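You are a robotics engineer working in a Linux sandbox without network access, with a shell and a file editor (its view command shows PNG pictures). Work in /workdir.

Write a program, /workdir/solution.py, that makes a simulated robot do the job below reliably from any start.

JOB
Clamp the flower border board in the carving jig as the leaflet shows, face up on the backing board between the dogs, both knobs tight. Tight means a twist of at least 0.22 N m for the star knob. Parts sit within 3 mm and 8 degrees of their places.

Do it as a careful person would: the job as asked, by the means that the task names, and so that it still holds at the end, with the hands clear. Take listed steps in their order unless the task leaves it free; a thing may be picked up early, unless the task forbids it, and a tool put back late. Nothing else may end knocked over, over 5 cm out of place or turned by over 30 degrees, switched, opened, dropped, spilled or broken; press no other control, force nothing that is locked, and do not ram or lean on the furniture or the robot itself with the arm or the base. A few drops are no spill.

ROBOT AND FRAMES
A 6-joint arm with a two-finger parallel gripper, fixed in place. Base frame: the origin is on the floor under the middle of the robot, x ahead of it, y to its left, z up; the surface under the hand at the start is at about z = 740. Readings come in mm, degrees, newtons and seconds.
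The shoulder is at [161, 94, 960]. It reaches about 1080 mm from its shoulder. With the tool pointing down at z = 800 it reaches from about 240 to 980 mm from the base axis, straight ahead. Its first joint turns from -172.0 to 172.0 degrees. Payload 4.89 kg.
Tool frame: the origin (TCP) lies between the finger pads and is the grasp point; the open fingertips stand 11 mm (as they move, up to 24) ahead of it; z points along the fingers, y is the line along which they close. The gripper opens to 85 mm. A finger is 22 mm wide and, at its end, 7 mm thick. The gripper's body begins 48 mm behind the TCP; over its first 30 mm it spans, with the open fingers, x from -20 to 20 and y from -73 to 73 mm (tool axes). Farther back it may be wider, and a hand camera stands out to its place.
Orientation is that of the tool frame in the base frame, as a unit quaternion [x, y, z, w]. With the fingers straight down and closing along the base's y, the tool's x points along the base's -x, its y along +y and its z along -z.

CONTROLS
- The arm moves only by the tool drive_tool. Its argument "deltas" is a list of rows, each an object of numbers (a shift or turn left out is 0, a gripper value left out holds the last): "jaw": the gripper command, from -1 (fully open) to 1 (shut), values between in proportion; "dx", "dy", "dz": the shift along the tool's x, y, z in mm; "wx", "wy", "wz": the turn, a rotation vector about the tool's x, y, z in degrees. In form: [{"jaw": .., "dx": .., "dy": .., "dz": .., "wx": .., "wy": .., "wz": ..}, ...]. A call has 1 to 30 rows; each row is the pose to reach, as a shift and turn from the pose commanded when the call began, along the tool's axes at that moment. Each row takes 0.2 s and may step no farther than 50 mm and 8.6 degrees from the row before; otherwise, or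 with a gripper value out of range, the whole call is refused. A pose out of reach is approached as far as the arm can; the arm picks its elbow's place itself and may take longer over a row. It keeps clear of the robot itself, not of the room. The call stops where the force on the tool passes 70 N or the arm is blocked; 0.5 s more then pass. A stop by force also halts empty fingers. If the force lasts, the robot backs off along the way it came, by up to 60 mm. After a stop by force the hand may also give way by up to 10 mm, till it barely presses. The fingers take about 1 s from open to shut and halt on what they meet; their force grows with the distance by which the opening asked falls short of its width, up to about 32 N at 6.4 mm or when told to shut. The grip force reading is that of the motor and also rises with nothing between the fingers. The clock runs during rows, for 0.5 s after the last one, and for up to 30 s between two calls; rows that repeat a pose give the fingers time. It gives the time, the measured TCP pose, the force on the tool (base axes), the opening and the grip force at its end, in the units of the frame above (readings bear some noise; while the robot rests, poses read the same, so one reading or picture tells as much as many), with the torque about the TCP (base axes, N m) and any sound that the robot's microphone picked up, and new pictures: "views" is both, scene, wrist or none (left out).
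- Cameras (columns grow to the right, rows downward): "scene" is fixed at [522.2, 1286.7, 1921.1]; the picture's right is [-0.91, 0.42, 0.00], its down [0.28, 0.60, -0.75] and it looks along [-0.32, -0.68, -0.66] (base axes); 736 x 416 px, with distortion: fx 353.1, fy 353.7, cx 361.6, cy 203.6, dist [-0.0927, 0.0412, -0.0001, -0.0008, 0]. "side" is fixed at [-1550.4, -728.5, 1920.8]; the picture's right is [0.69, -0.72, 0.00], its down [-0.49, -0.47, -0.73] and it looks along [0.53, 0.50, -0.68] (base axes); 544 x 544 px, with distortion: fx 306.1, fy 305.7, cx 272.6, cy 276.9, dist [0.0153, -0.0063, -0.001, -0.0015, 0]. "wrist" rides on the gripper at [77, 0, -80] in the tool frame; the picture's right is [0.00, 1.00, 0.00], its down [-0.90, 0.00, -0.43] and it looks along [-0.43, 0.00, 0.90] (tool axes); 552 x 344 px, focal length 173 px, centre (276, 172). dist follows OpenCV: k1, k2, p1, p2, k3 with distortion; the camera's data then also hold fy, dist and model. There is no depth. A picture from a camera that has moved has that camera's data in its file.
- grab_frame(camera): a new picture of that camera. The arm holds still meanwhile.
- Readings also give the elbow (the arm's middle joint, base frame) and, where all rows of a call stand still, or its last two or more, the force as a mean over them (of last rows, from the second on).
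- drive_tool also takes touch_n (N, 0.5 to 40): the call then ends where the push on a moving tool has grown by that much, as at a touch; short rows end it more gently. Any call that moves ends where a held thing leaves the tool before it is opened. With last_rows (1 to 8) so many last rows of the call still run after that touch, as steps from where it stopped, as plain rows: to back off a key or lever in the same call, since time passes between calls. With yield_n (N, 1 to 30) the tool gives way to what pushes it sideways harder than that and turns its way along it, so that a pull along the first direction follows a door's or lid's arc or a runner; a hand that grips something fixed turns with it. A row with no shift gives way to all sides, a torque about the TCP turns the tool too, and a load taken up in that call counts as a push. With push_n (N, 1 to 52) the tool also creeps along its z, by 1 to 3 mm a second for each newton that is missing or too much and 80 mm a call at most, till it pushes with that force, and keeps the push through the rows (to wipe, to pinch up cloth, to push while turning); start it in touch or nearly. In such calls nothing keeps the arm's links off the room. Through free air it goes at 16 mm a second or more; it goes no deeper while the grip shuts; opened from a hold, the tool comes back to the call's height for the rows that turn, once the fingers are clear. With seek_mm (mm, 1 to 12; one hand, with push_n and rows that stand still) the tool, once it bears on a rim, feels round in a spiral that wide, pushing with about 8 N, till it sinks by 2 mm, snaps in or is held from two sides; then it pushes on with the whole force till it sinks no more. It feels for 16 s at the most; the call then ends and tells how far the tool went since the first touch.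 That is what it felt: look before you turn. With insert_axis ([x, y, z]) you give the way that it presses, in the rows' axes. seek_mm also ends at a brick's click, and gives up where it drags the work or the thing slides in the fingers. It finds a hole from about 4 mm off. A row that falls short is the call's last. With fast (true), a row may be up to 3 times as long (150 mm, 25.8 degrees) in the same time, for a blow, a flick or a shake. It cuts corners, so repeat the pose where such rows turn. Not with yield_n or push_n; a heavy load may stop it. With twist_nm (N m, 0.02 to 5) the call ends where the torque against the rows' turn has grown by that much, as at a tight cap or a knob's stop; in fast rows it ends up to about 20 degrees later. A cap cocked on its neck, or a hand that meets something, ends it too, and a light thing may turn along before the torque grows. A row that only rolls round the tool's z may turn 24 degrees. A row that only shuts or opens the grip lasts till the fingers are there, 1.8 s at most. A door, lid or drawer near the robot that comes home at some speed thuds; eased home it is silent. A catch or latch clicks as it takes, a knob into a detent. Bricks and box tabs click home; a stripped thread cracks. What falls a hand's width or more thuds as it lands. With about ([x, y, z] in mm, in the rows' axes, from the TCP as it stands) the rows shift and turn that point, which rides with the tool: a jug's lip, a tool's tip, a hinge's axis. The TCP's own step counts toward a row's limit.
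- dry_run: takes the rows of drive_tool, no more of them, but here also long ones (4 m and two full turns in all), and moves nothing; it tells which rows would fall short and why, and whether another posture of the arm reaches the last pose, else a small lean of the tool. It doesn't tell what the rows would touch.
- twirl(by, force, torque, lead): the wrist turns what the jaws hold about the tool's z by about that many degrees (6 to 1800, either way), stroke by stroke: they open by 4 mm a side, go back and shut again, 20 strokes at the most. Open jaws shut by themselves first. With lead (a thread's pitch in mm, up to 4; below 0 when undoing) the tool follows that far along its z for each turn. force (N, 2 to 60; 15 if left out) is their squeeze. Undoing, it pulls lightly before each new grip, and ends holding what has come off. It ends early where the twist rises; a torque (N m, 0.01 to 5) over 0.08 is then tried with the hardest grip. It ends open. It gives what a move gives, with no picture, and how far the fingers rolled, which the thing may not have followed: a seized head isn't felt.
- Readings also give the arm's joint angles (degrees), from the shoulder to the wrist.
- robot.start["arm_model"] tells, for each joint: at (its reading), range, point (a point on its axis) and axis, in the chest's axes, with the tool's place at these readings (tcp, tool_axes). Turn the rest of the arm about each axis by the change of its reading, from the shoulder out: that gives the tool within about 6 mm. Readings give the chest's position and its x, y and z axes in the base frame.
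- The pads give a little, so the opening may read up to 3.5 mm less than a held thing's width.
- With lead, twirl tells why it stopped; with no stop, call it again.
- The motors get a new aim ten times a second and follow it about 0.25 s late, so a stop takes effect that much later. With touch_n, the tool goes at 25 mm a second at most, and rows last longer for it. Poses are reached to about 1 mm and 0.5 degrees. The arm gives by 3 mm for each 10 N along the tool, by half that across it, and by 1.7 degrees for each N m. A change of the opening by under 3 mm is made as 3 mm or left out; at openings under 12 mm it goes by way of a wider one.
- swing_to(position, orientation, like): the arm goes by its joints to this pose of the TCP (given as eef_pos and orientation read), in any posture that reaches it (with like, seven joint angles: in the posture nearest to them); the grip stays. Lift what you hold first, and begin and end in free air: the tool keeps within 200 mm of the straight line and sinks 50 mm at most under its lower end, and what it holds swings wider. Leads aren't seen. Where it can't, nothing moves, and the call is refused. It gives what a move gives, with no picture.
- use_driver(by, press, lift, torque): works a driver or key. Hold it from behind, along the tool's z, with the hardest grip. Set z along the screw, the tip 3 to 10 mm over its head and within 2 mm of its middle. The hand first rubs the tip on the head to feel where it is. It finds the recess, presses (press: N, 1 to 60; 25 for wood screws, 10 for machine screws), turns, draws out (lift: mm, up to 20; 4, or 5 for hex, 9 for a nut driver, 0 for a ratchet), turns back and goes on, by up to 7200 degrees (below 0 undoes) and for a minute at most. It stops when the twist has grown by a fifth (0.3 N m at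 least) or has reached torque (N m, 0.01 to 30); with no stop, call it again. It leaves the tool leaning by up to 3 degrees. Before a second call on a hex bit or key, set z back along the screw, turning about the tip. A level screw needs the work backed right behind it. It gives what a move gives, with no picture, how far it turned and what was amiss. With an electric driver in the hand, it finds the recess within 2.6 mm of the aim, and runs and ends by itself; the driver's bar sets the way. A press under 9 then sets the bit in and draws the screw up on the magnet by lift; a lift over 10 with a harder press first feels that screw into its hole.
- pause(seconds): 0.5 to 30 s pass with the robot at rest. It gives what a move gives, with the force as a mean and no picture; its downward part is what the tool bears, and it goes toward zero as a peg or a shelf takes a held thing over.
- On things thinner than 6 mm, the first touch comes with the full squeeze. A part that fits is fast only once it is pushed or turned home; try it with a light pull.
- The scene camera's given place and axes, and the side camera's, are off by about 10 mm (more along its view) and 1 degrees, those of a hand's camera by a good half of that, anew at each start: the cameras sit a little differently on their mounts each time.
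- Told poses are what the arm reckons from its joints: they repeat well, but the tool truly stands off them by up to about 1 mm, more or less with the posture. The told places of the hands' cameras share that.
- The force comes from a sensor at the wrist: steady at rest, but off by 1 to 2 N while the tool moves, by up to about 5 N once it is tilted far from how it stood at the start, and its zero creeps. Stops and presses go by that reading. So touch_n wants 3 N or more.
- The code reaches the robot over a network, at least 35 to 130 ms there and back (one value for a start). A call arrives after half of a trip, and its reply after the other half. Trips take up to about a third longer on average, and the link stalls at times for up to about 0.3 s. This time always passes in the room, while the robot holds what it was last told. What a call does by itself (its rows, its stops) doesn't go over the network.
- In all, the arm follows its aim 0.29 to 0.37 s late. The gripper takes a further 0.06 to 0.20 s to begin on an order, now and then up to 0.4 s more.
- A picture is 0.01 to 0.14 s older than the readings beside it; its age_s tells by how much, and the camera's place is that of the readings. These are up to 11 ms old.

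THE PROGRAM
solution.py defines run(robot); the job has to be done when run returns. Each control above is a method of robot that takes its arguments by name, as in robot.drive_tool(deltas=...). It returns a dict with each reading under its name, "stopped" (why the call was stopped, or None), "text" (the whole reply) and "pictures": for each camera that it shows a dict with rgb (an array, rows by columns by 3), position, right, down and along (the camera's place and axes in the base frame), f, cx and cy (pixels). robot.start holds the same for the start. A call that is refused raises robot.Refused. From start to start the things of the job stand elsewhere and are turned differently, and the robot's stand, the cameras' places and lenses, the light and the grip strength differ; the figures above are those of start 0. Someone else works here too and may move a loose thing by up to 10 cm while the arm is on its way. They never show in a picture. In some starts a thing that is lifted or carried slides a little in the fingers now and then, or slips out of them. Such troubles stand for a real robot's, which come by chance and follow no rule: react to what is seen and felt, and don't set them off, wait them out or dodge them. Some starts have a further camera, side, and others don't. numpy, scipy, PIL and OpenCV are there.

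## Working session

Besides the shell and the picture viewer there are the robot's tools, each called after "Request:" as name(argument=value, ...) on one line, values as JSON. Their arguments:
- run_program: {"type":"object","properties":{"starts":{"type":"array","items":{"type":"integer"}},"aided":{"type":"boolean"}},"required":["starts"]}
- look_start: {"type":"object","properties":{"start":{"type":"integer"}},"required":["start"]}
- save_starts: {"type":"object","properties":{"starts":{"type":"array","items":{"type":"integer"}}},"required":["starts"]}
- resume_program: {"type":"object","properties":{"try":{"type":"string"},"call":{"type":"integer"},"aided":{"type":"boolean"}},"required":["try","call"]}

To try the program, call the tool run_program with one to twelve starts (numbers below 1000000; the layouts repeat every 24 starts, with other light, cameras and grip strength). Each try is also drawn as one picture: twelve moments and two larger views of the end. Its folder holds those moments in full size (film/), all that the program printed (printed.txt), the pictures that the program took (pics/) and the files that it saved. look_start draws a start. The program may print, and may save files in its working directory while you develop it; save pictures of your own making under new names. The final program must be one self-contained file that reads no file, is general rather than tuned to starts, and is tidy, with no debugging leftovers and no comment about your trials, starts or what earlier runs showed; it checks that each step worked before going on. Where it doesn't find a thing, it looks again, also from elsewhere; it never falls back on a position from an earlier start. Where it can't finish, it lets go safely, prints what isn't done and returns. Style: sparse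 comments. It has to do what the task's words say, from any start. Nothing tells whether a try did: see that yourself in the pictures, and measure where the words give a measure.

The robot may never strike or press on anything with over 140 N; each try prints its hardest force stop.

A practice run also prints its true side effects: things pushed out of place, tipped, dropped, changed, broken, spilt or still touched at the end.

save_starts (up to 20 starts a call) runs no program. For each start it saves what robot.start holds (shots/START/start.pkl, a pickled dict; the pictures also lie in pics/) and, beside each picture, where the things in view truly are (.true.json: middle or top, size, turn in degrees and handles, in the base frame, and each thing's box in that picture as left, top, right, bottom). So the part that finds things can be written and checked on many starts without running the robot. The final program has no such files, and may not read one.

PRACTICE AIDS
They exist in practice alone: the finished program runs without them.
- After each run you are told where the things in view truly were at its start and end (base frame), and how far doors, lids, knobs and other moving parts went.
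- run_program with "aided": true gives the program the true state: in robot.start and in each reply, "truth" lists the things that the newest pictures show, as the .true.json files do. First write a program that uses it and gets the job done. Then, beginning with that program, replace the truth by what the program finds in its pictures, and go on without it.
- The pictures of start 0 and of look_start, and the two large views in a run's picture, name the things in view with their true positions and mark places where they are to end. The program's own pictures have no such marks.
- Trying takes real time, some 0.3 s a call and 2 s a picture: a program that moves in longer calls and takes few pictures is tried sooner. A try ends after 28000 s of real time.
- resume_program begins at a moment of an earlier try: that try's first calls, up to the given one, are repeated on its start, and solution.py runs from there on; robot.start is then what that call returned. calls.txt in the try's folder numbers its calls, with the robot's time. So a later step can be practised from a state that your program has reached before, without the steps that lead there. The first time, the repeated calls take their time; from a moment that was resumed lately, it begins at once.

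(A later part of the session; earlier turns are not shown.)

```bash
cd /workdir; ls; cat mk.sh; wc -l src/*; cat src/a_head.py src/c_arm.py
```

```text
dev
final.py
mk.sh
pics
runs
shots
solution.py
src
start0
v
cd /workdir; cat src/[a-f]_*.py > final.py; if [ "$1" = final ]; then cp final.py solution.py; else cat final.py dev/wrap.py > solution.py; fi; python -c "import solution"
   96 src/a_head.py
  217 src/b_view.py
  134 src/c_arm.py
  170 src/d_model.py
  219 src/e_see.py
  381 src/f_job.py
 1217 total
"""Clamp the flower border board in the carving jig.

Lengths are in mm and angles in degrees. The jig frame has its origin on top of the plate, in
its middle, with x towards the dog rack and y towards the bench's front edge.
"""
import itertools
from dataclasses import dataclass
from functools import lru_cache

import cv2
import numpy as np
from scipy.ndimage import map_coordinates
from scipy.optimize import least_squares
from scipy.spatial.transform import Rotation

BENCH_HEIGHT = 740.0
BENCH = -26.0
PLATE = (160.0, 85.5)
HOLES = np.array([[x, y, 0.0] for x in (-65, 65) for y in (-69.6, -41, 41, 69.6)])
HOLE_RADIUS = 7.5
STUD_X, STUD_TOP = 118.0, 67.0
RACK_X, RACK_Y = 218.0, -10.0
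PITCH = 1.25
TIGHT = 0.36

DOWN = np.diag([-1.0, 1.0, -1.0])
UP = np.array([0.0, 0.0, 1.0])


class Trouble(Exception):
    """The job cannot go on."""


def turn(vector):
    return Rotation.from_rotvec(vector, degrees=True).as_matrix()


def yawed(angle):
    return turn([0, 0, angle])


def hand_axes(yaw, tilt=0.0):
    """Tool axes with the camera facing along yaw; a positive tilt lowers the camera."""
    return yawed(yaw) @ DOWN @ turn([0, -tilt, 0])


def wrap(angle, period=360.0):
    return (angle + period / 2) % period - period / 2


def heading(vector):
    return float(np.degrees(np.arctan2(vector[1], vector[0])))


def rotation_between(first, second):
    return Rotation.from_matrix(first.T @ second).as_rotvec(degrees=True)


def corners(x0, x1, y0, y1, z0, z1):
    return np.array(list(itertools.product((x0, x1), (y0, y1), (z0, z1))), float)


def fingertip(opening):
    """How far the fingertips stand ahead of the TCP."""
    return 11 + 0.925 * (np.sqrt(57.15 ** 2 - (opening / 2 - 4.9) ** 2) - 43.04)


@dataclass
class Pose:
    p: np.ndarray
    R: np.ndarray

    def __call__(self, points):
        return np.asarray(points, float) @ self.R.T + self.p

    def __matmul__(self, other):
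        return Pose(self(other.p), self.R @ other.R)

    def inverse(self):
        return Pose(-self.R.T @ self.p, self.R.T)

    def shifted(self, by):
        return Pose(self.p + by, self.R)

    def raised(self, by):
        return self.shifted(UP * by)

    def nudged(self, by):
        """Shifted by by[:3] and turned by by[3:] along its own axes."""
        return self @ Pose(np.asarray(by[:3], float), turn(by[3:]))


def flat_pose(x, y, z, yaw=0.0):
    return Pose(np.array([x, y, z], float), yawed(yaw))


# ---------------------------------------------------------------- the arm

ROW_KEYS = ("dx", "dy", "dz", "wx", "wy", "wz")


class Kinematics:
    JOINTS = [0, 1, 3, 4, 5, 6]

    def __init__(self, start):
        model = start["arm_model"]
        self.at, self.limits, self.points, self.axes = (
            np.array(model[key], float)[self.JOINTS] for key in ("at", "range", "point", "axis"))
        self.axes /= np.linalg.norm(self.axes, axis=1, keepdims=True)
        self.chest = Pose(np.array(start["chest position"], float), np.array(start["chest axes"], float).T)
        self.tool = Pose(np.array(model["tcp"], float), Rotation.from_matrix(np.array(model["tool_axes"]).T).as_matrix())

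    def forward(self, angles):
        pose, points, axes = self.chest, [], []
        for R, point, axis in zip(turn(self.axes * (angles - self.at)[:, None]), self.points, self.axes):
            points.append(pose(point))
            axes.append(pose.R @ axis)
            pose = pose @ Pose(point - R @ point, R)
        return pose @ self.tool, np.array(points), np.array(axes)

    def solve(self, target):
        """Joint angles for a tool pose in the start's posture, or None if it is not well in reach."""
        angles = self.at.copy()
        swing = wrap(heading(target.p) - heading(self.chest(self.tool.p)))
        angles[[0, 5]] += swing, swing - wrap(heading(target.R[:, 1]) - heading(self.tool.R[:, 1]))
        for _ in range(25):
            pose, points, axes = self.forward(angles)
            error = np.r_[(target.p - pose.p) / 300, Rotation.from_matrix(target.R @ pose.R.T).as_rotvec()]
            if abs(error).max() < 1e-3:
                angles[5] = wrap(angles[5])
                inside = (angles > self.limits[:, 0] + 6) & (angles < self.limits[:, 1] - 6)
                return angles if inside.all() and angles[2] > 30 and 25 < angles[4] < 155 else None
            jacobian = np.c_[np.cross(axes, pose.p - points) / 300, axes].T
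            step = np.degrees(np.linalg.solve(jacobian.T @ jacobian + 1e-4 * np.eye(6), jacobian.T @ error))
            angles += step * min(1, 25 / abs(step).max())
            angles[2] = max(angles[2], 10)
        return None


class Arm:
    """Moves the tool, given in the jig frame, and keeps the last readings."""

    def __init__(self, robot):
        self.robot = robot
        self.reply = robot.start
        self.kinematics = Kinematics(robot.start)
        self.frame = flat_pose(0, 0, 0)
        self.mount = np.zeros(6)

    @property
    def told_tool(self):
        return Pose(np.array(self.reply["eef_pos"], float), Rotation.from_quat(self.reply["orientation"]).as_matrix())

    @property
    def tool(self):
        return self.frame.inverse() @ self.told_tool

    @property
    def opening(self):
        return float(self.reply["gripper_width"])

    @property
    def angles(self):
        return np.array(self.reply["joint angles"], float)[Kinematics.JOINTS]

    def solve(self, pose):
        return self.kinematics.solve(self.frame @ pose)

    def wrist_points(self, pose):
        """Points in the forearm and the wrist with the tool at a pose, or None if it is out of reach."""
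        angles = self.solve(pose)
        if angles is None:
            return None
        joints = np.r_[self.frame.inverse()(self.kinematics.forward(angles)[1][2:5]), pose([[0, 0, -242]])]
        return np.linspace(joints[:-1], joints[1:], 5).reshape(-1, 3)

    def drive(self, rows, opening=None, **options):
        deltas = [dict(zip(ROW_KEYS, map(float, row))) for row in rows]
        if opening is not None:
            deltas = [dict(row, jaw=float(np.clip(1 - opening / 42.5, -1, 1))) for row in deltas]
        self.reply = self.robot.drive_tool(deltas=deltas, **options)
        return self.reply["stopped"]

    def path(self, start, target, step=35.0):
        """Poses along the straight line to a target, turning the way that the wrist allows."""
        spin = wrap(heading(target.R[:, 1]) - heading(start.R[:, 1]))
        goal = self.solve(target)
        if goal is not None:
            change = goal - self.angles
            spin += 360 * round((change[0] - change[5] - spin) / 360)
        lean = rotation_between(start.R, yawed(-spin) @ target.R)
        count = np.ceil(max(np.linalg.norm(target.p - start.p) / step, (abs(spin) + np.linalg.norm(lean)) / 7.5, 1))
        return [Pose(start.p + (target.p - start.p) * share, yawed(spin * share) @ start.R @ turn(lean * share))
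                for share in np.arange(1, count + 1) / count]

    def move(self, target, step=35.0, opening=None, **options):
        """Go straight to a pose. Returns whether the tool got there without a stop."""
        poses = self.path(self.tool, target, step)
        for first in range(0, len(poses), 22):
            start, stretch = self.tool, poses[first:first + 22]
            rows = [np.r_[start.inverse()(pose.p), rotation_between(start.R, pose.R)] for pose in stretch]
            if self.drive(rows + rows[-1:], opening, **options) or np.linalg.norm(self.tool.p - stretch[-1].p) > 10:
                return False
        return True

    def feel_in(self):
        """Press lightly downwards and feel round for the hole or the stud."""
        self.drive([np.zeros(6)] * 3, push_n=10, seek_mm=4, insert_axis=(self.tool.R.T @ -UP).tolist())

    def twirl(self):
        """Run a knob down its thread. Returns whether the twist rose."""
        self.reply = self.robot.twirl(by=1800, force=20, torque=0.25, lead=PITCH)
        return bool(self.reply["stopped"])

    def twist(self, readings):
        """Mean torque about the vertical, positive against a clockwise turn."""
        return float(np.mean([self.pause()["ft_torque"][2] for _ in range(readings)]))

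    def set_jaws(self, opening):
        return self.drive([np.zeros(6)], opening)

    def pause(self, seconds=0.5):
        self.reply = self.robot.pause(seconds=seconds)
        return self.reply

    def look(self):
        picture = self.robot.grab_frame(camera="wrist")["pictures"]["wrist"]
        return View(picture, self.told_tool, self.opening).place(self.frame, self.mount)
```

```bash
cd /workdir; cat src/f_job.py
```

```text
# ---------------------------------------------------------------- the job

STEPS = ([Part(DOG, flat_pose(x, y, 5)) for y in (41, -41) for x in (-65, 65)]
         + [Part(BACKING, flat_pose(0, 0, 8)), Part(FLOWER, flat_pose(0, 0, 26))]
         + [Part(kind, flat_pose(x, 0, z)) for kind, z in ((BAR, 44), (KNOB, 70)) for x in (STUD_X, -STUD_X)])
DOG_HOLES = [flat_pose(RACK_X, RACK_Y + y, 5) for y in (81, 27, -27, -81)] + [flat_pose(x, y, 5) for x, y, _ in HOLES]

# Views as x, y, z, yaw and tilt of the tool.
JIG_VIEWS = [(0, 0, 280, -90, -10), (0, -60, 280, -90, -20), (-90, 40, 280, -90, -10), (90, 40, 280, -90, -10)]
HOLE_VIEWS = [(0, -40, 150, -90, 0), (0, 0, 125, 0, 0), (0, 0, 125, 70, 0), (0, -30, 125, -90, 28),
              (0, 0, 125, 180, 0), (0, 20, 170, -90, -25)]
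BENCH_VIEWS = [(40, 20, 230, -90, -15), (-250, 20, 230, -90, -15)]
FURTHER_VIEWS = [(-380, -40, 210, -180, -15), (-80, -70, 210, -180, -15), (-40, -70, 210, 0, -15),
                 (200, -70, 170, 0, -15)]


class Job:
    def __init__(self, robot):
        self.arm = Arm(robot)
        self.bench = None
        self.leaflet = []
        self.placed, self.loose = [], []
        self.tightened = 0
        self.load, self.grasp = None, None

    def blocks(self, without=None):
        return FIXTURE + self.leaflet + [part.block for part in self.placed + self.loose if part is not without]

    def missing(self, kind):
        return sum(step.kind is kind for step in STEPS) - sum(part.kind is kind for part in self.placed + self.loose)

    @property
    def holding(self):
        return self.load is not None and abs(self.arm.opening - self.grasp.width) < 7

    # Moving about

    def cross(self, target, opening=None):
        """Go to the target, or to a pose right over it, as high as it takes to pass everything."""
        arm, blocks = self.arm, self.blocks()
        start, body = arm.tool, hand_points(round(max(arm.opening, opening or 0)))
        if self.load:
            body = np.r_[body, Part(self.load, self.grasp.held).surface]
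        for height in np.arange(target.p[2], max(target.p[2], 260) + 1, 12):
            begin, end = start.raised(max(height - start.p[2], 0)), target.raised(height - target.p[2])
            if all(is_clear(pose(body), blocks, 14) for pose in [begin] + arm.path(begin, end, 20)[::-1]):
                break
        return (begin.p[2] < start.p[2] + 1 or arm.move(begin, 25)) and arm.move(end, opening=opening)

    def go(self, target, opening=None):
        return self.cross(target, opening) and (self.arm.tool.p[2] < target.p[2] + 3 or self.arm.move(target))

    def has_room(self, tool, blocks, openings, margin=2.4):
        if not all(is_clear(tool(hand_points(opening)), blocks, margin) for opening in openings):
            return False
        wrist = self.arm.wrist_points(tool)
        return wrist is not None and is_clear(wrist, blocks, 65)

    def view_from(self, x, y, z, yaw, tilt):
        """Bring the camera to about this view, nearer to the robot if need be. Returns whether it is there."""
        robot = self.arm.frame.inverse()([0, 0, 0]) * [1, 1, 0]
        for nearer in (0, 20, 40, 70, 100):
            pose = Pose([x, y, z] + robot / np.linalg.norm(robot) * nearer, hand_axes(yaw, tilt))
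            if self.has_room(pose, self.blocks(), [85], 20):
                return self.go(pose, 85)
        return False

    def look(self):
        view = self.arm.look()
        if self.bench is None:
            self.bench = bench_colour(view)
        return read_colours(view, self.bench)

    def looks(self, places):
        return [self.look() for place in places if self.view_from(*place)]

    def close_looks(self, spot):
        """Pictures of a spot from three sides."""
        views = []
        for yaw in (-90, -10, -170, 60, 120):
            if len(views) < 3:
                views += self.looks([(*(spot + yawed(yaw) @ [15, 0, 105]), yaw, 0)])
        return views

    # Finding things

    def find_jig(self):
        arm = self.arm
        home = arm.told_tool
        views = [View(picture, home if name == "wrist" else None) for name, picture in arm.reply["pictures"].items()]
        for bearing in (0, 50, -50, None):
            for guess in ranked_guesses(views)[:3]:
                arm.frame = guess
                for place in JIG_VIEWS:
                    jig = self.view_from(*place) and match_holes(arm.look())
                    if jig:
                        arm.frame = guess @ jig
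                        return
            if bearing is not None:
                arm.frame = flat_pose(0, 0, 0)
                arm.move(Pose(yawed(bearing) @ [600, 0, home.p[2]], hand_axes(bearing + 180, -15)))
                views = [arm.look()]
        raise Trouble("the carving jig was not found")

    def measure_jig(self):
        """Fix the jig's frame and the camera's seat by looking at the dog holes from all sides."""
        arm, seen = self.arm, []
        for count, place in enumerate(HOLE_VIEWS * 2, 1):
            if self.view_from(*place):
                view = arm.look()
                rims = hole_rims(view)
                if len(rims) >= 4:
                    seen.append((view, rims))
                    frame, mount, error = calibrate(seen, arm.frame, arm.mount)
                    if error < 0.6 and np.linalg.norm(frame.p - arm.frame.p) < 30:
                        arm.frame, arm.mount = frame, mount
                    else:
                        seen.pop()
            if count >= len(HOLE_VIEWS) and len(seen) >= 5:
                return
        raise Trouble("the dog holes could not be measured")

    def is_new(self, part):
        return all(other.block.distance(part.pose.p) > 2 for other in self.placed + self.loose)

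    def note(self, part, views):
        if part.kind is FLOWER and sum(rosette_side(part, view) for view in views) < 0:
            part = Part(FLOWER, part.pose.nudged([0, 0, 0, 0, 0, 180]))
        self.loose.append(part)

    def note_upright(self, views):
        for kind in (FLOWER, BACKING, BAR, KNOB, DOG):
            if self.missing(kind):
                guesses = ([Part(DOG, pose) for pose in DOG_HOLES] if kind is DOG
                           else search(kind, views, self.placed + self.loose, np.eye(3), count=6))
                fits = [fit(guess, views, self.blocks()[1:], ON_BENCH) for guess in guesses if self.is_new(guess)]
                for part, merit in sorted(fits, key=lambda each: -each[1]):
                    if merit > 0.72 and self.missing(kind) and self.is_new(part):
                        self.note(part, views)

    def note_fallen(self, kind, views):
        tried = []
        for merit, rough in sightings(kind, views, self.placed + self.loose, self.blocks()[1:]):
            if merit < 0.25 or len(tried) == 4 or not self.missing(kind):
                return
            if self.is_new(rough) and all(np.linalg.norm(rough.pose.p - spot) > 30 + kind.half[0] / 2 for spot in tried):
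                tried.append(rough.pose.p)
                close = self.close_looks(rough.pose.p)
                for merit, part in sightings(kind, close, self.placed + self.loose, self.blocks()[1:]):
                    if merit > 0.55 and np.linalg.norm(part.pose.p - rough.pose.p) < 40 + kind.half[0] and self.is_new(part):
                        self.note(part, close)
                        break

    def survey(self, fallen=None):
        """Look for all parts that are not yet in place; one kind may be known to have fallen."""
        views = self.looks(BENCH_VIEWS)
        self.leaflet = leaflet_blocks(views) or self.leaflet
        self.loose = []
        self.note_upright(views)
        kinds = (FLOWER, BACKING, BAR, KNOB, DOG)
        if any(map(self.missing, kinds)):
            views += self.looks(FURTHER_VIEWS)
            self.note_upright(views)
            for kind in filter(self.missing, kinds):
                self.note_fallen(kind, views)

    # Planning

    def reachable(self, grasp, goals, blocks):
        """The first of the goals at which the hand has room to let go."""
        for goal in goals:
            tool = grasp.tool(goal)
            if (tool.R[2, 2] < -0.45 and abs(tool.R[2, 1]) < 0.55 and self.has_room(tool, blocks, [grasp.width + 10])
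                    and self.has_room(tool.raised(70), blocks, [])):
                return goal
        return None

    def plan(self, part, goals, without):
        """A grasp on the part and the goal that it can be taken to, or None."""
        blocks = self.blocks(without)
        others = [other.block for other in self.loose if other is not without]
        goals = [goal for goal in goals if is_clear(Part(part.kind, goal).surface, others, 0)]
        goals.sort(key=lambda goal: np.linalg.norm(rotation_between(part.pose.R, goal.R)))
        uprights = np.reshape([goal.R[2] for goal in goals], (-1, 3))
        for grasp in grasps(part):
            if (uprights @ grasp.held.R[2] < -0.45).any():
                tool = grasp.tool(part.pose)
                goal = (self.has_room(tool, blocks, [grasp.width, grasp.opening])
                        and is_clear(tool(hand_points(grasp.opening)), [part.block], 0.5)
                        and self.has_room(tool.raised(70), blocks, []) and self.reachable(grasp, goals, blocks))
                if goal:
                    return grasp, goal
        return None

    def bench_places(self, part, rest):
        """Poses on the freest patches of the bench where a part can be put down to be gripped anew."""
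        blocks = self.blocks(part)[1:]
        spots = grid(np.arange(-380, 101, 40), np.arange(-40, 161, 40), BENCH).reshape(-1, 3)
        spot = max(spots, key=lambda spot: clearance(spot, blocks))
        height = -Part(part.kind, Pose(np.zeros(3), rest)).bottom
        poses = [Pose(spot + UP * height, yawed(yaw) @ rest) for yaw in range(0, 360, 45)]
        return [pose for pose in poses if is_clear(Part(part.kind, pose).surface, blocks, 10)]

    def choose(self, step):
        """A loose part, a grasp and where to take it: to its place, or to the bench for a better grip."""
        turns = [0] if step.kind is FLOWER else range(0, 360, step.kind.period)
        goals = [step.pose.nudged([0, 0, 0, 0, 0, yaw]) for yaw in turns]
        if step.kind in (BACKING, BAR):
            goals += [goal.nudged([0, 0, 0, 180, 0, 0]) for goal in goals]
        parts = sorted((part for part in self.loose if part.kind is step.kind),
                       key=lambda part: np.linalg.norm(part.pose.p - step.pose.p))
        for part in parts:
            plan = self.plan(part, goals, part)
            if plan:
                return part, *plan, True
        for picky, part, rest in itertools.product((True, False), parts, rests(step.kind)):
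            places = self.bench_places(part, rest)
            if picky:
                places = [pose for pose in places if self.plan(Part(part.kind, pose), goals, part)]
            plan = places and self.plan(part, places, part)
            if plan:
                return part, *plan, False
        return None

    # Handling

    def reach_for(self, part, grasp):
        """Bring the open fingers round a part, looking on the way whether it still lies there."""
        for height in (85, 30):
            target = grasp.tool(part.pose).raised(height)
            if not (self.go(target, grasp.opening) if height > 30 else self.arm.move(target)):
                return False
            seen, merit = fit(part, [self.look()], self.blocks(part)[1:], ON_BENCH)
            part.pose = seen.pose
            if merit < 0.6 or not self.has_room(grasp.tool(part.pose), self.blocks(part), [grasp.opening], 0.5):
                return False
        if np.linalg.norm(grasp.tool(part.pose).p[:2] - self.arm.tool.p[:2]) > 3:
            self.arm.move(grasp.tool(part.pose).raised(30))
        return self.arm.move(grasp.tool(part.pose), 5, touch_n=8)

    def pick(self, part, grasp):
        arm = self.arm
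        if self.reach_for(part, grasp):
            arm.set_jaws(0)
            place = arm.tool.inverse()(part.pose.p)
            place[1] = grasp.held.p[1]
            self.load, self.grasp = part.kind, Grasp(Pose(place, grasp.held.R), grasp.width, grasp.opening)
            if self.holding and arm.move(arm.tool.raised(25), 8) and self.holding:
                self.loose.remove(part)
                return True
        return False

    def check_grip(self):
        """Look how the load sits in the fingers, and allow for it if it has slid."""
        view, held = self.look(), self.grasp.held
        freedom = np.array([2 * (self.load.half[0] < 50), 0.5, 3, 0, 3, 1])
        seen, merit = fit(Part(self.load, view.tool @ held), [view], [], freedom, view.tool.R, (8, 6, 4, 3, 2, 2))
        now = view.tool.inverse() @ seen.pose
        now.p[1] = held.p[1]
        slid = np.linalg.norm(Part(self.load, now).points - Part(self.load, held).points, axis=1).max()
        if merit > 0.7 and slid > 2.3:
            self.grasp.held = now

    def lower(self, goal, fitted):
        """Carry the load to a pose and lower it till it bears. Returns whether it sits there."""
        arm = self.arm
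        if not self.cross(self.grasp.tool(goal).raised(40)):
            return False
        self.check_grip()
        target = self.grasp.tool(goal)
        if np.linalg.norm(target.p[:2] - arm.tool.p[:2]) > 1.5:
            arm.move(target.raised(arm.tool.p[2] - target.p[2]))
        if self.holding:
            arm.move(target.raised(-6), 5, touch_n=6)
        if self.holding and fitted and arm.tool.p[2] > target.p[2] + 2.5:
            arm.feel_in()
        return self.holding and abs(arm.tool.p[2] - target.p[2]) < (3 if fitted else 8)

    def let_go(self):
        """Open the fingers and draw them up."""
        arm = self.arm
        if self.load:
            arm.set_jaws(max(arm.opening, self.grasp.width) + 10)
        self.load = None
        arm.move(arm.tool.raised(75), 25)

    def put_aside(self):
        """Lay a load that is still in the hand on the bench."""
        if self.holding:
            part = Part(self.load, self.arm.tool @ self.grasp.held)
            for rest in rests(self.load):
                goal = self.reachable(self.grasp, self.bench_places(part, rest), self.blocks())
                if goal and self.lower(goal, False):
                    break
            else:
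                if self.holding:
                    self.arm.move(self.arm.tool.raised(-200), 5, touch_n=6)
        self.let_go()

    def seen_in_place(self, kind, goal):
        """The part as it is seen at its goal, or None."""
        part, views = Part(kind, goal), [self.look()]
        for _ in range(2):
            seen, merit = fit(part, views, self.blocks()[1:], ON_BENCH)
            near = np.linalg.norm(seen.pose.p - goal.p) < (2.0 if kind.half[0] > 50 else 3.0)
            square = kind.round or np.linalg.norm(rotation_between(goal.R, seen.pose.R)) < 5
            right_way = kind is not FLOWER or sum(rosette_side(seen, view) for view in views) > 0.1
            if merit > 0.65 and near and square and right_way:
                return seen
            if len(views) == 1:
                views += self.close_looks(goal.p)
        return None

    def put_in(self, step):
        for _ in range(10):
            choice = self.choose(step)
            if choice:
                part, grasp, goal, final = choice
                if not self.pick(part, grasp):
                    self.let_go()
                elif any(self.holding and self.lower(goal, final) for _ in range(3)):
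                    self.let_go()
                    seen = final and self.seen_in_place(step.kind, goal)
                    if seen:
                        self.placed.append(seen if step.kind is KNOB else Part(step.kind, goal))
                        return
                else:
                    self.put_aside()
            self.survey()
        raise Trouble(f"a {step.kind.name} could not be put in")

    def tighten(self, knob):
        arm = self.arm
        flats = heading(knob.pose.R[:, 0]) + 30
        yaw = heading(arm.tool.R[:, 1]) - 90
        tool = Pose(knob.pose.p + UP * (fingertip(34.4) - 4), hand_axes(yaw + wrap(flats - yaw, 60)))
        if not (self.go(tool.raised(35), 50) and arm.move(tool, 5, touch_n=8)):
            raise Trouble("a star knob could not be reached")
        if not any(arm.twirl() for _ in range(4)):
            raise Trouble("a star knob turns without drawing down")
        if arm.angles[5] > 90:
            arm.move(arm.tool.nudged([0, 0, 0, 0, 0, -120]))
        idle = arm.twist(3)
        arm.set_jaws(0)
        for _ in range(16):
            arm.drive([[0, 0, 0, 0, 0, 4]] * 2)
            if arm.twist(5) - idle > 0.8 * TIGHT and arm.twist(16) - idle > TIGHT:
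                self.tightened += 1
                break
        sunk = tool.p[2] - arm.tool.p[2]
        arm.set_jaws(50)
        self.let_go()
        knob.pose = knob.pose.raised(-sunk)
        if self.tightened < sum(part.kind is KNOB for part in self.placed):
            raise Trouble("a star knob does not get tight")

    def work(self):
        self.find_jig()
        self.measure_jig()
        self.survey()
        for step in STEPS:
            self.put_in(step)
            if step.kind is KNOB:
                self.tighten(self.placed[-1])
        self.view_from(*BENCH_VIEWS[0])

    def undone(self):
        return ([f"putting in a {step.kind.name}" for step in STEPS[len(self.placed):]]
                + ["tightening a star knob"] * (2 - self.tightened))


def run(robot):
    job = Job(robot)
    try:
        job.work()
        print("The flower border board is clamped and both knobs are tight.")
    except (Trouble, robot.Refused) as trouble:
        print(f"Stopped: {trouble}. Not done: {', '.join(job.undone())}.")
        job.put_aside()
```

```bash
cd /workdir; cat src/d_model.py src/e_see.py; cat dev/wrap.py; cat dev/exp.py; ls runs
```

```text
# ---------------------------------------------------------------- things and grasps

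@dataclass
class Block:
    """A box, or a cylinder along its z, that the hand has to keep off."""
    pose: Pose
    half: tuple
    round: bool = False

    def distance(self, points):
        local = self.pose.inverse()(points)
        if self.round:
            local = np.stack([np.hypot(local[..., 0], local[..., 1]), 0 * local[..., 0], local[..., 2]], -1)
        outside = abs(local) - self.half
        return np.linalg.norm(np.maximum(outside, 0), axis=-1) + np.minimum(outside.max(-1), 0)

    def hides(self, eye, points):
        start, ends = self.pose.inverse()(eye), self.pose.inverse()(points)
        rays = np.where(abs(ends - start) < 1e-6, 1e-6, ends - start)
        half = np.array(self.half) - 0.7
        low, high = (-half - start) / rays, (half - start) / rays
        enter, leave = np.minimum(low, high).max(-1), np.maximum(low, high).min(-1)
        return (enter < leave) & (enter < 1) & (leave > 0)


def block(x0, x1, y0, y1, z0, z1):
    return Block(flat_pose((x0 + x1) / 2, (y0 + y1) / 2, (z0 + z1) / 2),
                 (abs(x1 - x0) / 2, abs(y1 - y0) / 2, (z1 - z0) / 2))


FIXTURE = [block(-2000, 300, -450, 330, BENCH - 60, BENCH),
           block(-PLATE[0], PLATE[0], -PLATE[1], PLATE[1], BENCH - 20, 0),
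           block(RACK_X - 18, RACK_X + 18, RACK_Y - 108, RACK_Y + 108, BENCH - 20, 0)]
for end in (-1, 1):
    FIXTURE += [block(end * 134, end * 158, -21, 21, -5, 36),
                block(end * 134, end * 158, 15, 21, 30, 42), block(end * 134, end * 158, -21, -15, 30, 42),
                Block(flat_pose(end * STUD_X, 0, STUD_TOP / 2), (4, 4, STUD_TOP / 2), True)]


def disc(radius, z, x=0.0, y=0.0, count=24):
    angles = np.linspace(0, 2 * np.pi, count, endpoint=False)
    return np.c_[x + radius * np.cos(angles), y + radius * np.sin(angles), np.full(count, float(z))]


def slab(length, width, height):
    return [corners(-length / 2, length / 2, -width / 2, width / 2, -height / 2, height / 2)]


def star():
    lobes = [np.r_[disc(6, -2, x, y, 12), disc(6, 10, x, y, 12)] for x, y, _ in disc(13.4, 0, count=6)]
    return [np.r_[disc(9, -11), disc(9, 11)], np.r_[disc(16, -2), disc(16, 10)], *lobes]


@dataclass(eq=False)
class Kind:
    """A kind of part: its frame is in its middle, with z up as it sits in the jig."""
    name: str
    half: tuple
    pieces: list
    period: int
    grip_height: float = 0.0
    round: bool = False


DOG = Kind("bench dog", (12, 12, 25), [np.r_[disc(12, -5), disc(12, 22), disc(9.5, 25)],
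                                       np.r_[disc(7, -25), disc(7, -5)]], 30, 10, True)
BACKING = Kind("backing board", (110, 28, 8), slab(220, 56, 16), 180)
FLOWER = Kind("flower board", (110, 28, 10), slab(220, 56, 20), 180)
BAR = Kind("clamp bar", (30, 14, 8), slab(60, 28, 16), 180)
KNOB = Kind("star knob", (20, 20, 11), star(), 60, 4, True)


@dataclass(eq=False)
class Part:
    kind: Kind
    pose: Pose

    @property
    def block(self):
        return Block(self.pose, self.kind.half, self.kind.round)

    @property
    def points(self):
        return self.pose(np.concatenate(self.kind.pieces))

    @property
    def surface(self):
        x, y, z = self.kind.half
        return self.points if self.kind.round else self.pose(shell(-x, x, -y, y, -z, z, 8))

    @property
    def bottom(self):
        return self.points[:, 2].min()


def shell(x0, x1, y0, y1, z0, z1, step):
    axes = [np.linspace(a, b, int(np.ceil(abs(b - a) / step)) + 1) for a, b in ((x0, x1), (y0, y1), (z0, z1))]
    points = np.stack(np.meshgrid(*axes, indexing="ij"), -1)
    outer = np.ones(points.shape[:3], bool)
    outer[1:-1, 1:-1, 1:-1] = False
    return points[outer]


@lru_cache
def hand_points(opening):
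    """Points on the gripper, the wrist and the camera, in the tool frame."""
    half, tip = opening / 2, fingertip(opening)
    finger = np.r_[shell(-11, 11, half, half + 7.5, tip - 38, tip, 5.5),
                   shell(-8, 8, half + 7, half + 14, tip - 45, tip - 12, 6),
                   shell(-15, 15, half, half + 34, tip - 62, tip - 42, 8),
                   shell(-20, 20, 0, 58 + 0.18 * opening, -80, -48, 10)]
    body = [disc(42 if z > -150 else 50, z) for z in range(-75, -300, -15)]
    return np.concatenate([finger, finger * [1, -1, 1], *body, shell(45, 102, -28, 28, -115, -66, 9)])


def clearance(points, blocks):
    return min((float(each.distance(points).min()) for each in blocks), default=np.inf)


def is_clear(points, blocks, margin):
    return all(each.distance(points).min() > margin for each in blocks)


@dataclass
class Grasp:
    held: Pose
    width: float
    opening: float

    def tool(self, pose):
        """The tool's pose with the held part at a pose."""
        return pose @ self.held.inverse()


def closing_lines(kind):
    """(line in the part's frame, width along it, cost) for each way to close the jaws on a part."""
    lines = [(sign * line, 2 * half, 40 * (1 - line[1])) for line, half in zip(np.eye(3), kind.half)
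             for sign in (1, -1) if half < 35 and (line[2] or not kind.round)]
    if kind is DOG:
        lines += [(line, 24, 0) for line in disc(1, 0, count=12)]
    if kind is KNOB:
        lines += [(line, 40, 40) if index % 2 else (line, 34.4, 0) for index, line in enumerate(disc(1, 0, count=12))]
    return lines


def grasps(part):
    """Grasps on a part as it lies, the plain and firm ones first."""
    options = []
    asides = (0, 20, -20, 38, -38, 92, -92) if part.kind.half[0] > 50 else (0, 5, -5, 10, -10)
    for line, width, cost in closing_lines(part.kind):
        y = part.pose.R @ line
        if abs(y[2]) > 0.55:
            continue
        z = (y * y[2] - UP) / np.sqrt(1 - y[2] ** 2)
        plumb = np.c_[np.cross(y, z), y, z]
        middle = part.pose([0, 0, 0 if line[2] else part.kind.grip_height])
        cost += 60 * abs(y[2]) + abs(wrap(heading(plumb[:, 0]) - 90)) / 16
        for tilt in (0, -12, 12, -20, 20, -28, 30, -40, -50, -60):
            axes = plumb @ turn([0, -tilt, 0])
            reach = 10 * np.cos(np.radians(tilt)) + 11 * abs(np.sin(np.radians(tilt)))
            tcp = middle - z * reach - axes[:, 2] * (fingertip(width) - 10)
            for depth, aside, gap in itertools.product((8, 6.5, 5, 2), asides, (16, 8)):
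                if abs(aside) == 10 and abs(tilt) < 25:
                    continue
                tool = Pose(tcp + z * depth + plumb[:, 0] * aside, axes)
                awkward = 1.2 * abs(tilt) + 0.9 * (8 - depth) ** 2 + 9 * abs(aside) ** 0.5 + 1.5 * (16 - gap)
                options.append((cost + awkward, Grasp(tool.inverse() @ part.pose, width, width + gap)))
    return [grasp for _, grasp in sorted(options, key=lambda option: option[0])]




# ---------------------------------------------------------------- seeing the parts

# Lit and shaded colour of each material, as shades relative to the bench.
PALETTE = {"bench": [(0.02, 0.0, 0.2), (0.0, 0.0, -0.7)],
           "worn bench": [(0.14, 0.04, 0.35), (0.07, 0.02, 0.0)],
           "plate": [(0.29, 0.13, 0.6), (0.35, 0.22, -0.35)],
           "paper": [(0.05, -0.24, 1.0), (0.05, -0.2, 0.4)],
           BACKING: [(0.2, 0.04, 0.87), (0.26, 0.15, 0.0)],
           FLOWER: [(0.6, 0.14, 0.3), (0.73, 0.42, -0.65)],
           BAR: [(0.57, 0.28, 0.42), (0.72, 0.6, -0.65)],
           DOG: [(0.36, -0.05, -0.05), (0.44, 0.1, -0.75)],
           KNOB: [(0.06, -0.22, -0.25), (0.09, -0.17, -1.2)]}
SPREAD = np.float32([0.04, 0.045, 0.14])
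ON_BENCH = np.array([15.0, 15, 0, 0, 0, 15])
ANYHOW = np.array([15.0, 15, 10, 15, 15, 15])


def bench_colour(view, usual=None):
    places = grid(np.arange(-450, 270, 8), np.arange(-140, 220, 8), BENCH)
    pixels = view.project(places)
    bare = view.sees(pixels) & ((abs(places[..., 0]) > 180) | (abs(places[..., 1]) > 105))
    colours = shades(view.sample(view.smooth, pixels))[bare]
    if usual is not None:
        colours = colours[(abs(colours - usual) < [0.1, 0.08, 0.5]).all(1)]
    return np.median(colours, 0) if len(colours) > 60 else usual


def read_colours(view, usual):
    """Give the view each material's share of every pixel."""
    colours = (shades(view.smooth) - np.float32(bench_colour(view, usual))) / SPREAD
    weights = {}
    for material, ends in PALETTE.items():
        lit, shaded = np.float32(ends) / SPREAD
        off, line = colours - lit, shaded - lit
        off -= np.clip(off @ line / (line @ line), 0, 1)[..., None] * line
        weights[material] = (1 + (off ** 2).sum(-1) / 6) ** -4
    total = sum(weights.values()) + 0.01
    view.like = {material: weight / total for material, weight in weights.items()}
    view.like[FLOWER], view.like[BAR] = (view.like[FLOWER] + 0.6 * view.like[BAR], view.like[BAR] + 0.3 * view.like[FLOWER])
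    return view


def outline(part, view, blocks):
    """Visible points of the silhouette in the part's frame, their normals in the picture, and the visible share."""
    if view.camera.inverse()(part.points)[:, 2].min() < 10:
        return np.zeros((0, 3)), np.zeros((0, 2)), 0.0
    pieces, hulls = part.kind.pieces, []
    if not part.kind.round:
        upper = abs(part.pose.R[2]).argmax()
        pieces = pieces + [pieces[0][pieces[0][:, upper] * part.pose.R[2, upper] > 0]]
    for piece in pieces:
        pixels = view.project(part.pose(piece))
        order = cv2.convexHull(np.float32(pixels), returnPoints=False)[:, 0]
        sides = np.roll(pixels[order], -1, 0) - pixels[order]
        normals = sides[:, ::-1] * [1, -1] / np.maximum(np.linalg.norm(sides, axis=1, keepdims=True), 1e-9)
        hulls.append((piece[order], normals, (normals * pixels[order]).sum(1)))
    found = []
    for ring, normals, _ in hulls:
        sides = np.roll(ring, -1, 0) - ring
        lengths = np.linalg.norm(sides, axis=1)
        stations = np.arange(0.7, lengths.sum(), 1.4 + part.kind.half[0] / 50)
        side = np.searchsorted(np.cumsum(lengths), stations)
        points = ring[side] + sides[side] * (1 - (np.cumsum(lengths)[side] - stations) / lengths[side])[:, None]
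        pixels = view.project(part.pose(points))
        outer = np.all([(pixels @ edges.T - limits).max(1) > -0.05 for _, edges, limits in hulls], 0)
        found.append(np.c_[points, normals[side]][outer | (not part.kind.round)])
    points, normals = np.split(np.concatenate(found), [3], 1)
    places = part.pose(points)
    pixels = view.project(places)
    visible = view.sees(pixels + 2 * normals) & view.sees(pixels - 2 * normals)
    for each in blocks:
        visible &= ~each.hides(view.camera.p, places)
    return points[visible], normals[visible], float(visible.mean())


def edge_offsets(view, kind, pixels, normals, reach):
    """How far along each normal the part's edge shows, and how clearly."""
    steps = np.arange(-reach - 2, reach + 2.1, 0.5)
    lines = pixels[:, None] + normals[:, None] * steps[:, None]
    colours, like = view.sample(view.smooth, lines), view.sample(view.like[kind], lines)
    change = colours[:, 6:-2] - colours[:, 2:-6]
    change = np.linalg.norm(change - 0.5 * change.mean(2, keepdims=True), axis=2)
    change *= 25 / (20 + colours.mean((1, 2)))[:, None]
    strength = change * (0.05 + like[:, :-8]) * (1 - 0.75 * like[:, 8:]) * view.sees(lines[:, 4:-4])
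    steps = steps[4:-4]
    peak = steps[(np.sqrt(strength) * np.exp(-0.5 * (steps / reach) ** 2)).argmax(1)]
    near = abs(steps - peak[:, None]) < 1.6
    weight = np.maximum(change - 0.6 * (change * near).max(1, keepdims=True), 0) * near + 1e-9
    return weight @ steps / weight.sum(1), np.clip((strength * near).max(1) / 2, 0, 1)


def fit(part, views, blocks, freedom, axes=np.eye(3), reaches=(8, 6, 4, 3, 2, 2)):
    """Lay the part's silhouette on the pictures. Returns the part and how well it fits, from 0 to 1."""
    def moved(x):
        shift, spin = (x[:6] * freedom).reshape(2, 3) @ axes.T
        if part.kind is DOG:
            spin -= part.pose.R[:, 2] * (part.pose.R[:, 2] @ spin)
        return Pose(part.pose.p + shift, turn(spin) @ part.pose.R)

    x, agreement = np.zeros(7), 0.0
    for reach in reaches:
        pose, rows, says, fills, shown = moved(x), [], [], [], 0.0
        trials = [moved(x + 1e-3 * unit) for unit in np.eye(7)[:6]]
        for view in views:
            points, normals, share = outline(Part(part.kind, pose), view, blocks)
            if len(points) > 8:
                pixels = view.project(pose(points))
                slopes = [((view.project(trial(points)) - pixels) * normals).sum(1) / 1e-3 for trial in trials]
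                rows.append(np.c_[np.transpose(slopes), np.full(len(points), 0.2),
                                  np.transpose(edge_offsets(view, part.kind, pixels, normals, reach))])
                says.append(1 / np.maximum((normals @ normals.T > 0.7).sum(1), 10))
                fills.append(view.sample(view.like[part.kind], view.project(pose(points * 0.7))[None])[0])
                shown += share
        if not rows:
            return part, 0.0
        slopes, offsets, clarity = np.split(np.concatenate(rows), [7, 8], 1)
        offsets, clarity, step = offsets[:, 0] - 0.2 * x[6], clarity[:, 0], np.zeros(7)
        for _ in range(4):
            weight = clarity / (1 + ((offsets - slopes @ step) / (0.3 * reach)) ** 2) ** 1.5 * 2 / reach
            step = np.linalg.solve(slopes.T * weight @ slopes + np.eye(7), slopes.T * weight @ offsets - x)
        x += step
        agreement = (np.average(clarity / (1 + (offsets - slopes @ step) ** 4), weights=np.concatenate(says))
                     * min(1, shown / 0.35) * min(1, np.concatenate(fills).mean() / 0.55))
    return Part(part.kind, moved(x)), float(agreement)


def rests(kind):
    """Ways in which a part can lie on a level top, the right way up first."""
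    side, end, over = turn([90, 0, 0]), turn([0, 90, 0]), turn([180, 0, 0])
    return [np.eye(3)] + {DOG: [end, over], KNOB: [turn([0, 48, 0]), end, over], BAR: [side, end]}.get(kind, [side])


def level(places, parts):
    """Height of the broad top that a thing at these places would lie on."""
    heights = np.full(places.shape[:-1], BENCH)
    for each in FIXTURE[1:3] + [part.block for part in parts if part.kind in (BACKING, FLOWER)]:
        inside = (abs(each.pose.inverse()(places * [1, 1, 0] + UP * each.pose.p[2])[..., :2]) < each.half[:2]).all(-1)
        heights[inside] = np.maximum(heights[inside], each.pose.p[2] + each.half[2])
    return heights


def search(kind, views, known, rest, lift=0.0, count=4, step=2):
    """Rough poses where the pictures may show a part of this kind, other than the known parts."""
    shape = np.concatenate(kind.pieces) @ rest.T
    places = grid(np.arange(-520, 300, step), np.arange(-280, 270, step), 0)
    places[..., 2] = level(places, known) + lift
    alike = [part.points for part in known if part.kind is kind or (kind is BAR and part.kind is FLOWER and part.bottom < -20)]
    alike += [corners(end * 134, end * 158, -21, 21, 0, 42) for end in (-1, 1) if kind is DOG]
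    total, seen = np.zeros((2, *places.shape[:2]), np.float32)
    for view in views:
        like = view.like[kind].copy()
        for points in alike:
            if view.camera.inverse()(points)[:, 2].min() > 10:
                cv2.fillConvexPoly(like, cv2.convexHull(np.int32(np.round(view.project(points)))), 0)
        pixels = view.project(places + UP * 0.8 * np.ptp(shape[:, 2]))
        total += view.sample(like, pixels) * view.sees(pixels)
        seen += view.sees(pixels)
    evidence = total / np.maximum(seen, 1)
    middle = int(np.linalg.norm(shape[:, :2], axis=1).max() / step) + 6
    best, best_yaw = np.zeros((2, *seen.shape), np.float32)
    for yaw in range(0, kind.period if rest[2, 2] ** 2 > 0.5 else 360, 4 if kind.half[0] > 50 else 15):
        inside = np.zeros((2 * middle + 1,) * 2, np.float32)
        for piece in kind.pieces:
            cells = (piece @ (yawed(yaw) @ rest).T)[:, :2] / step + middle
            cv2.fillConvexPoly(inside, cv2.convexHull(np.int32(np.round(cells))), 1)
        ring = cv2.dilate(inside, np.ones((9, 9))) - cv2.dilate(inside, np.ones((3, 3)))
        score = cv2.filter2D(evidence, -1, inside / inside.sum() - 0.8 * ring / ring.sum())
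        best_yaw[score > best] = yaw
        best = np.maximum(best, score)
    found = []
    while len(found) < count and best.max() > 0.2:
        row, column = np.unravel_index(best.argmax(), best.shape)
        found.append(Part(kind, Pose(places[row, column] - UP * shape[:, 2].min(), yawed(best_yaw[row, column]) @ rest)))
        cv2.circle(best, (int(column), int(row)), int(kind.half[0] / step), 0, -1)
    return found


def rosette_side(board, view):
    """Above 0 if the carved rosette, paler than the drawn ones, shows at the board's +x end."""
    def paleness(end):
        pixels = view.project(board.pose(grid(end * np.arange(52, 80, 2), np.arange(-14, 15, 2), 10)))
        return shades(view.sample(view.smooth, pixels))[view.sees(pixels)] @ [-2, 0, 1]

    ahead, behind = paleness(1), paleness(-1)
    return np.median(ahead) - np.median(behind) if min(len(ahead), len(behind)) > 80 else 0.0


def leaflet_blocks(views):
    """The leaflet that leans back behind the jig, found by the line where it meets the bench."""
    places = grid(np.arange(-330, 280, 4), np.arange(-100, -300, -2), BENCH)
    foot = []
    for view in views:
        pixels = view.project(places)
        paper = cv2.erode(view.sample(view.like["paper"], pixels) * view.sees(pixels), np.ones((3, 3))) > 0.5
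        bench = view.sample(view.like["bench"] + view.like["worn bench"], pixels) * view.sees(pixels) > 0.5
        foot += [places[row, column] for column, row in enumerate(paper.argmax(0))
                 if row > 5 and bench[row - 5, column]]
    best, blocks = 15, []
    for yaw in range(-40, 41):
        local = np.reshape(foot, (-1, 3)) @ yawed(yaw)
        near = abs(local[:, 1, None] - local[:, 1]) < 4
        if len(foot) and near.sum(1).max() > best:
            best, (x, y, z) = near.sum(1).max(), np.median(local[near[near.sum(1).argmax()]], 0)
            pose = Pose(yawed(yaw) @ [x, y + 2, z], yawed(yaw) @ turn([35, 0, 0]))
            blocks = [Block(pose.nudged([0, -20, 165, 0, 0, 0]), (330, 20, 165))]
    return blocks


def sightings(kind, views, known, blocks):
    """(fit, part) for what may be a part of this kind, lying or leaning in any way, the best first."""
    found = []
    for rest, lift in itertools.product(rests(kind), (0, 14, 30)):
        for guess in search(kind, views, known, rest, lift, 3):
            lying, merit = fit(guess, views, blocks, ON_BENCH)
            leaning, other = fit(lying, views, blocks, ANYHOW, reaches=(6, 4, 3, 2, 2))
            found += [(merit - 0.15 * (lift > 0), lying), (other - 0.12, leaning)]
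    return sorted(found, key=lambda sighting: -sighting[0])


import pickle, time, traceback
OUT = []; LOG = []
def say(*a): OUT.append(' '.join(map(str, a)))
class Guard(BaseException): pass
class Rec:
    def __init__(s, robot):
        s.robot = robot; s.start = robot.start; s.Refused = robot.Refused; s.truth = None; s.n = 0
    def __getattr__(s, k):
        f = getattr(s.robot, k)
        def g(**kw):
            s.n += 1
            if s.n > 1100: raise Guard('too many calls')
            r = f(**kw)
            if k == 'grab_frame': s.truth = r.get('truth'); s.pic = r['pictures'][kw['camera']]
            ex = [l[:110] for l in r['text'].split('\n') if not l.startswith(('t:','eef','orien','ft_','gripper_w','grasp_f','joint','elbow','chest','mean f','taken')) and 'changed by as much' not in l and 'it sank and bears' not in l]
            if ex: say('      >', s.n, k, r.get('t'), ex)
            return r
        return g
def short(x):
    if isinstance(x, Part): return f"{x.kind.name}{x.pose.p.round(1).tolist()}y{heading(x.pose.R[:,0]):.0f}t{np.degrees(np.arccos(np.clip(x.pose.R[2,2],-1,1))):.0f}"
    if isinstance(x, Pose): return f"P{x.p.round(1).tolist()}"
    if isinstance(x, Grasp): return f"G{x.held.p.round(1).tolist()}w{x.width}/{x.opening}"
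    if isinstance(x, Kind): return x.name
    if isinstance(x, float): return '%.2f' % x
    if isinstance(x, (tuple, list)): return '(' + ' '.join(map(short, x)) + ')' if len(x) < 12 and not (x and isinstance(x[0], View)) else '..'
    if isinstance(x, np.ndarray): return str(x.round(1).tolist())
    return str(x)
JOB = []; TAG = ['']
def trace(cls, name, extra=lambda s: ''):
    f = getattr(cls, name)
    def g(s, *a, **k):
        old = TAG[0]; TAG[0] = name; t = time.process_time(); pre = short(a)
        try: r = f(s, *a, **k)
        finally: TAG[0] = old
        arm = JOB[0].arm
        say(f"{arm.robot.n} t{arm.reply['t']:.0f} L{len(LOG)} {name}", pre, '=', short(r), extra(s), 'cpu%.0f' % (time.process_time() - t) if time.process_time() - t > 3 else '')
        return r
    setattr(cls, name, g)
for n in ('find_jig', 'choose', 'reach_for', 'put_aside', 'seen_in_place', 'note_fallen'): trace(Job, n)
trace(Job, 'measure_jig', lambda s: short((s.arm.frame, heading(s.arm.frame.R[:, 0]), s.arm.mount)))
trace(Job, 'survey', lambda s: short(s.loose))
trace(Job, 'pick', lambda s: f'w{s.arm.opening} tilt{np.degrees(np.arcsin(s.arm.tool.R[2,0])):.0f}')
trace(Job, 'check_grip', lambda s: short(s.grasp))
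trace(Job, 'lower', lambda s: f'w{s.arm.opening} at{short(s.arm.tool @ s.grasp.held)} tilt{np.degrees(np.arcsin(s.arm.tool.R[2,0])):.0f}')
trace(Job, 'tighten', lambda s: short(s.placed[-1]))
trace(Arm, 'twirl', lambda s: f"{s.reply.get('fingers rolled')} z{s.tool.p[2]:.1f} j{s.angles[5]:.0f} F{s.reply['ft_force']}")
trace(Arm, 'twist')
_look = Arm.look
def look(arm):
    v = _look(arm); j = JOB[0]
    LOG.append(dict(tag=TAG[0], pic=arm.robot.pic, tool=(arm.told_tool.p, arm.told_tool.R), opening=arm.opening, truth=arm.robot.truth, frame=(arm.frame.p, arm.frame.R), mount=arm.mount, t=arm.reply['t'], n=arm.robot.n, bench=j.bench,
                    known=[(p.kind.name, p.pose.p, p.pose.R, p in j.placed) for p in j.placed + j.loose], load=j.load and (j.load.name, j.grasp.held.p, j.grasp.held.R)))
    return v
Arm.look = look
_fit = fit
def fit(part, views, *a, **k):
    r = _fit(part, views, *a, **k)
    if TAG[0] in ('reach_for', 'check_grip', 'seen_in_place'):
        say('    fit', TAG[0], 'q%.2f' % r[1], (r[0].pose.p - part.pose.p).round(1).tolist(), rotation_between(part.pose.R, r[0].pose.R).round(1).tolist())
    return r
_init = Job.__init__
def init(s, robot): _init(s, robot); JOB[:] = [s]
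Job.__init__ = init
_run = run
def run(robot):
    del OUT[:], LOG[:]
    try: _run(Rec(robot))
    except BaseException: say(traceback.format_exc()); print('CRASH', traceback.format_exc()[-300:])
    finally: pickle.dump(LOG, open('log.pkl', 'wb')); open('out.txt', 'w').write('\n'.join(OUT) + '\n')

def run(robot):
    arm = Arm(robot); arm.pause()
    def st(tag, n=8):
        T=[arm.pause()['ft_torque'][2] for _ in range(n)]; r=arm.reply
        y=[(t['yaw'],t['centre'][2]) for t in robot.grab_frame(camera='wrist')['truth'] if t['name']=='star knob' and t['centre'][2]>800]
        print(tag,'j',r['joint angles'][-1],y,'w',r['gripper_width'],r['grasp_force'],'T %.2f sd %.2f'%(np.mean(T),np.std(T)),r['mean force'])
    st('open',2)
    arm.set_jaws(0); st('shut',3)
    for i in range(14):
        arm.drive([[0,0,0,0,0,4]]*2); st(i)
003_start10
004_start0
005_start12
006_start12
007_start12
008_start12
009_start12
010_start12
011_start8
012_start1
012_start10
012_start11
012_start19
012_start2
012_start23
012_start3
012_start4
012_start5
012_start6
012_start7
012_start9
013_start1
014_start1
```

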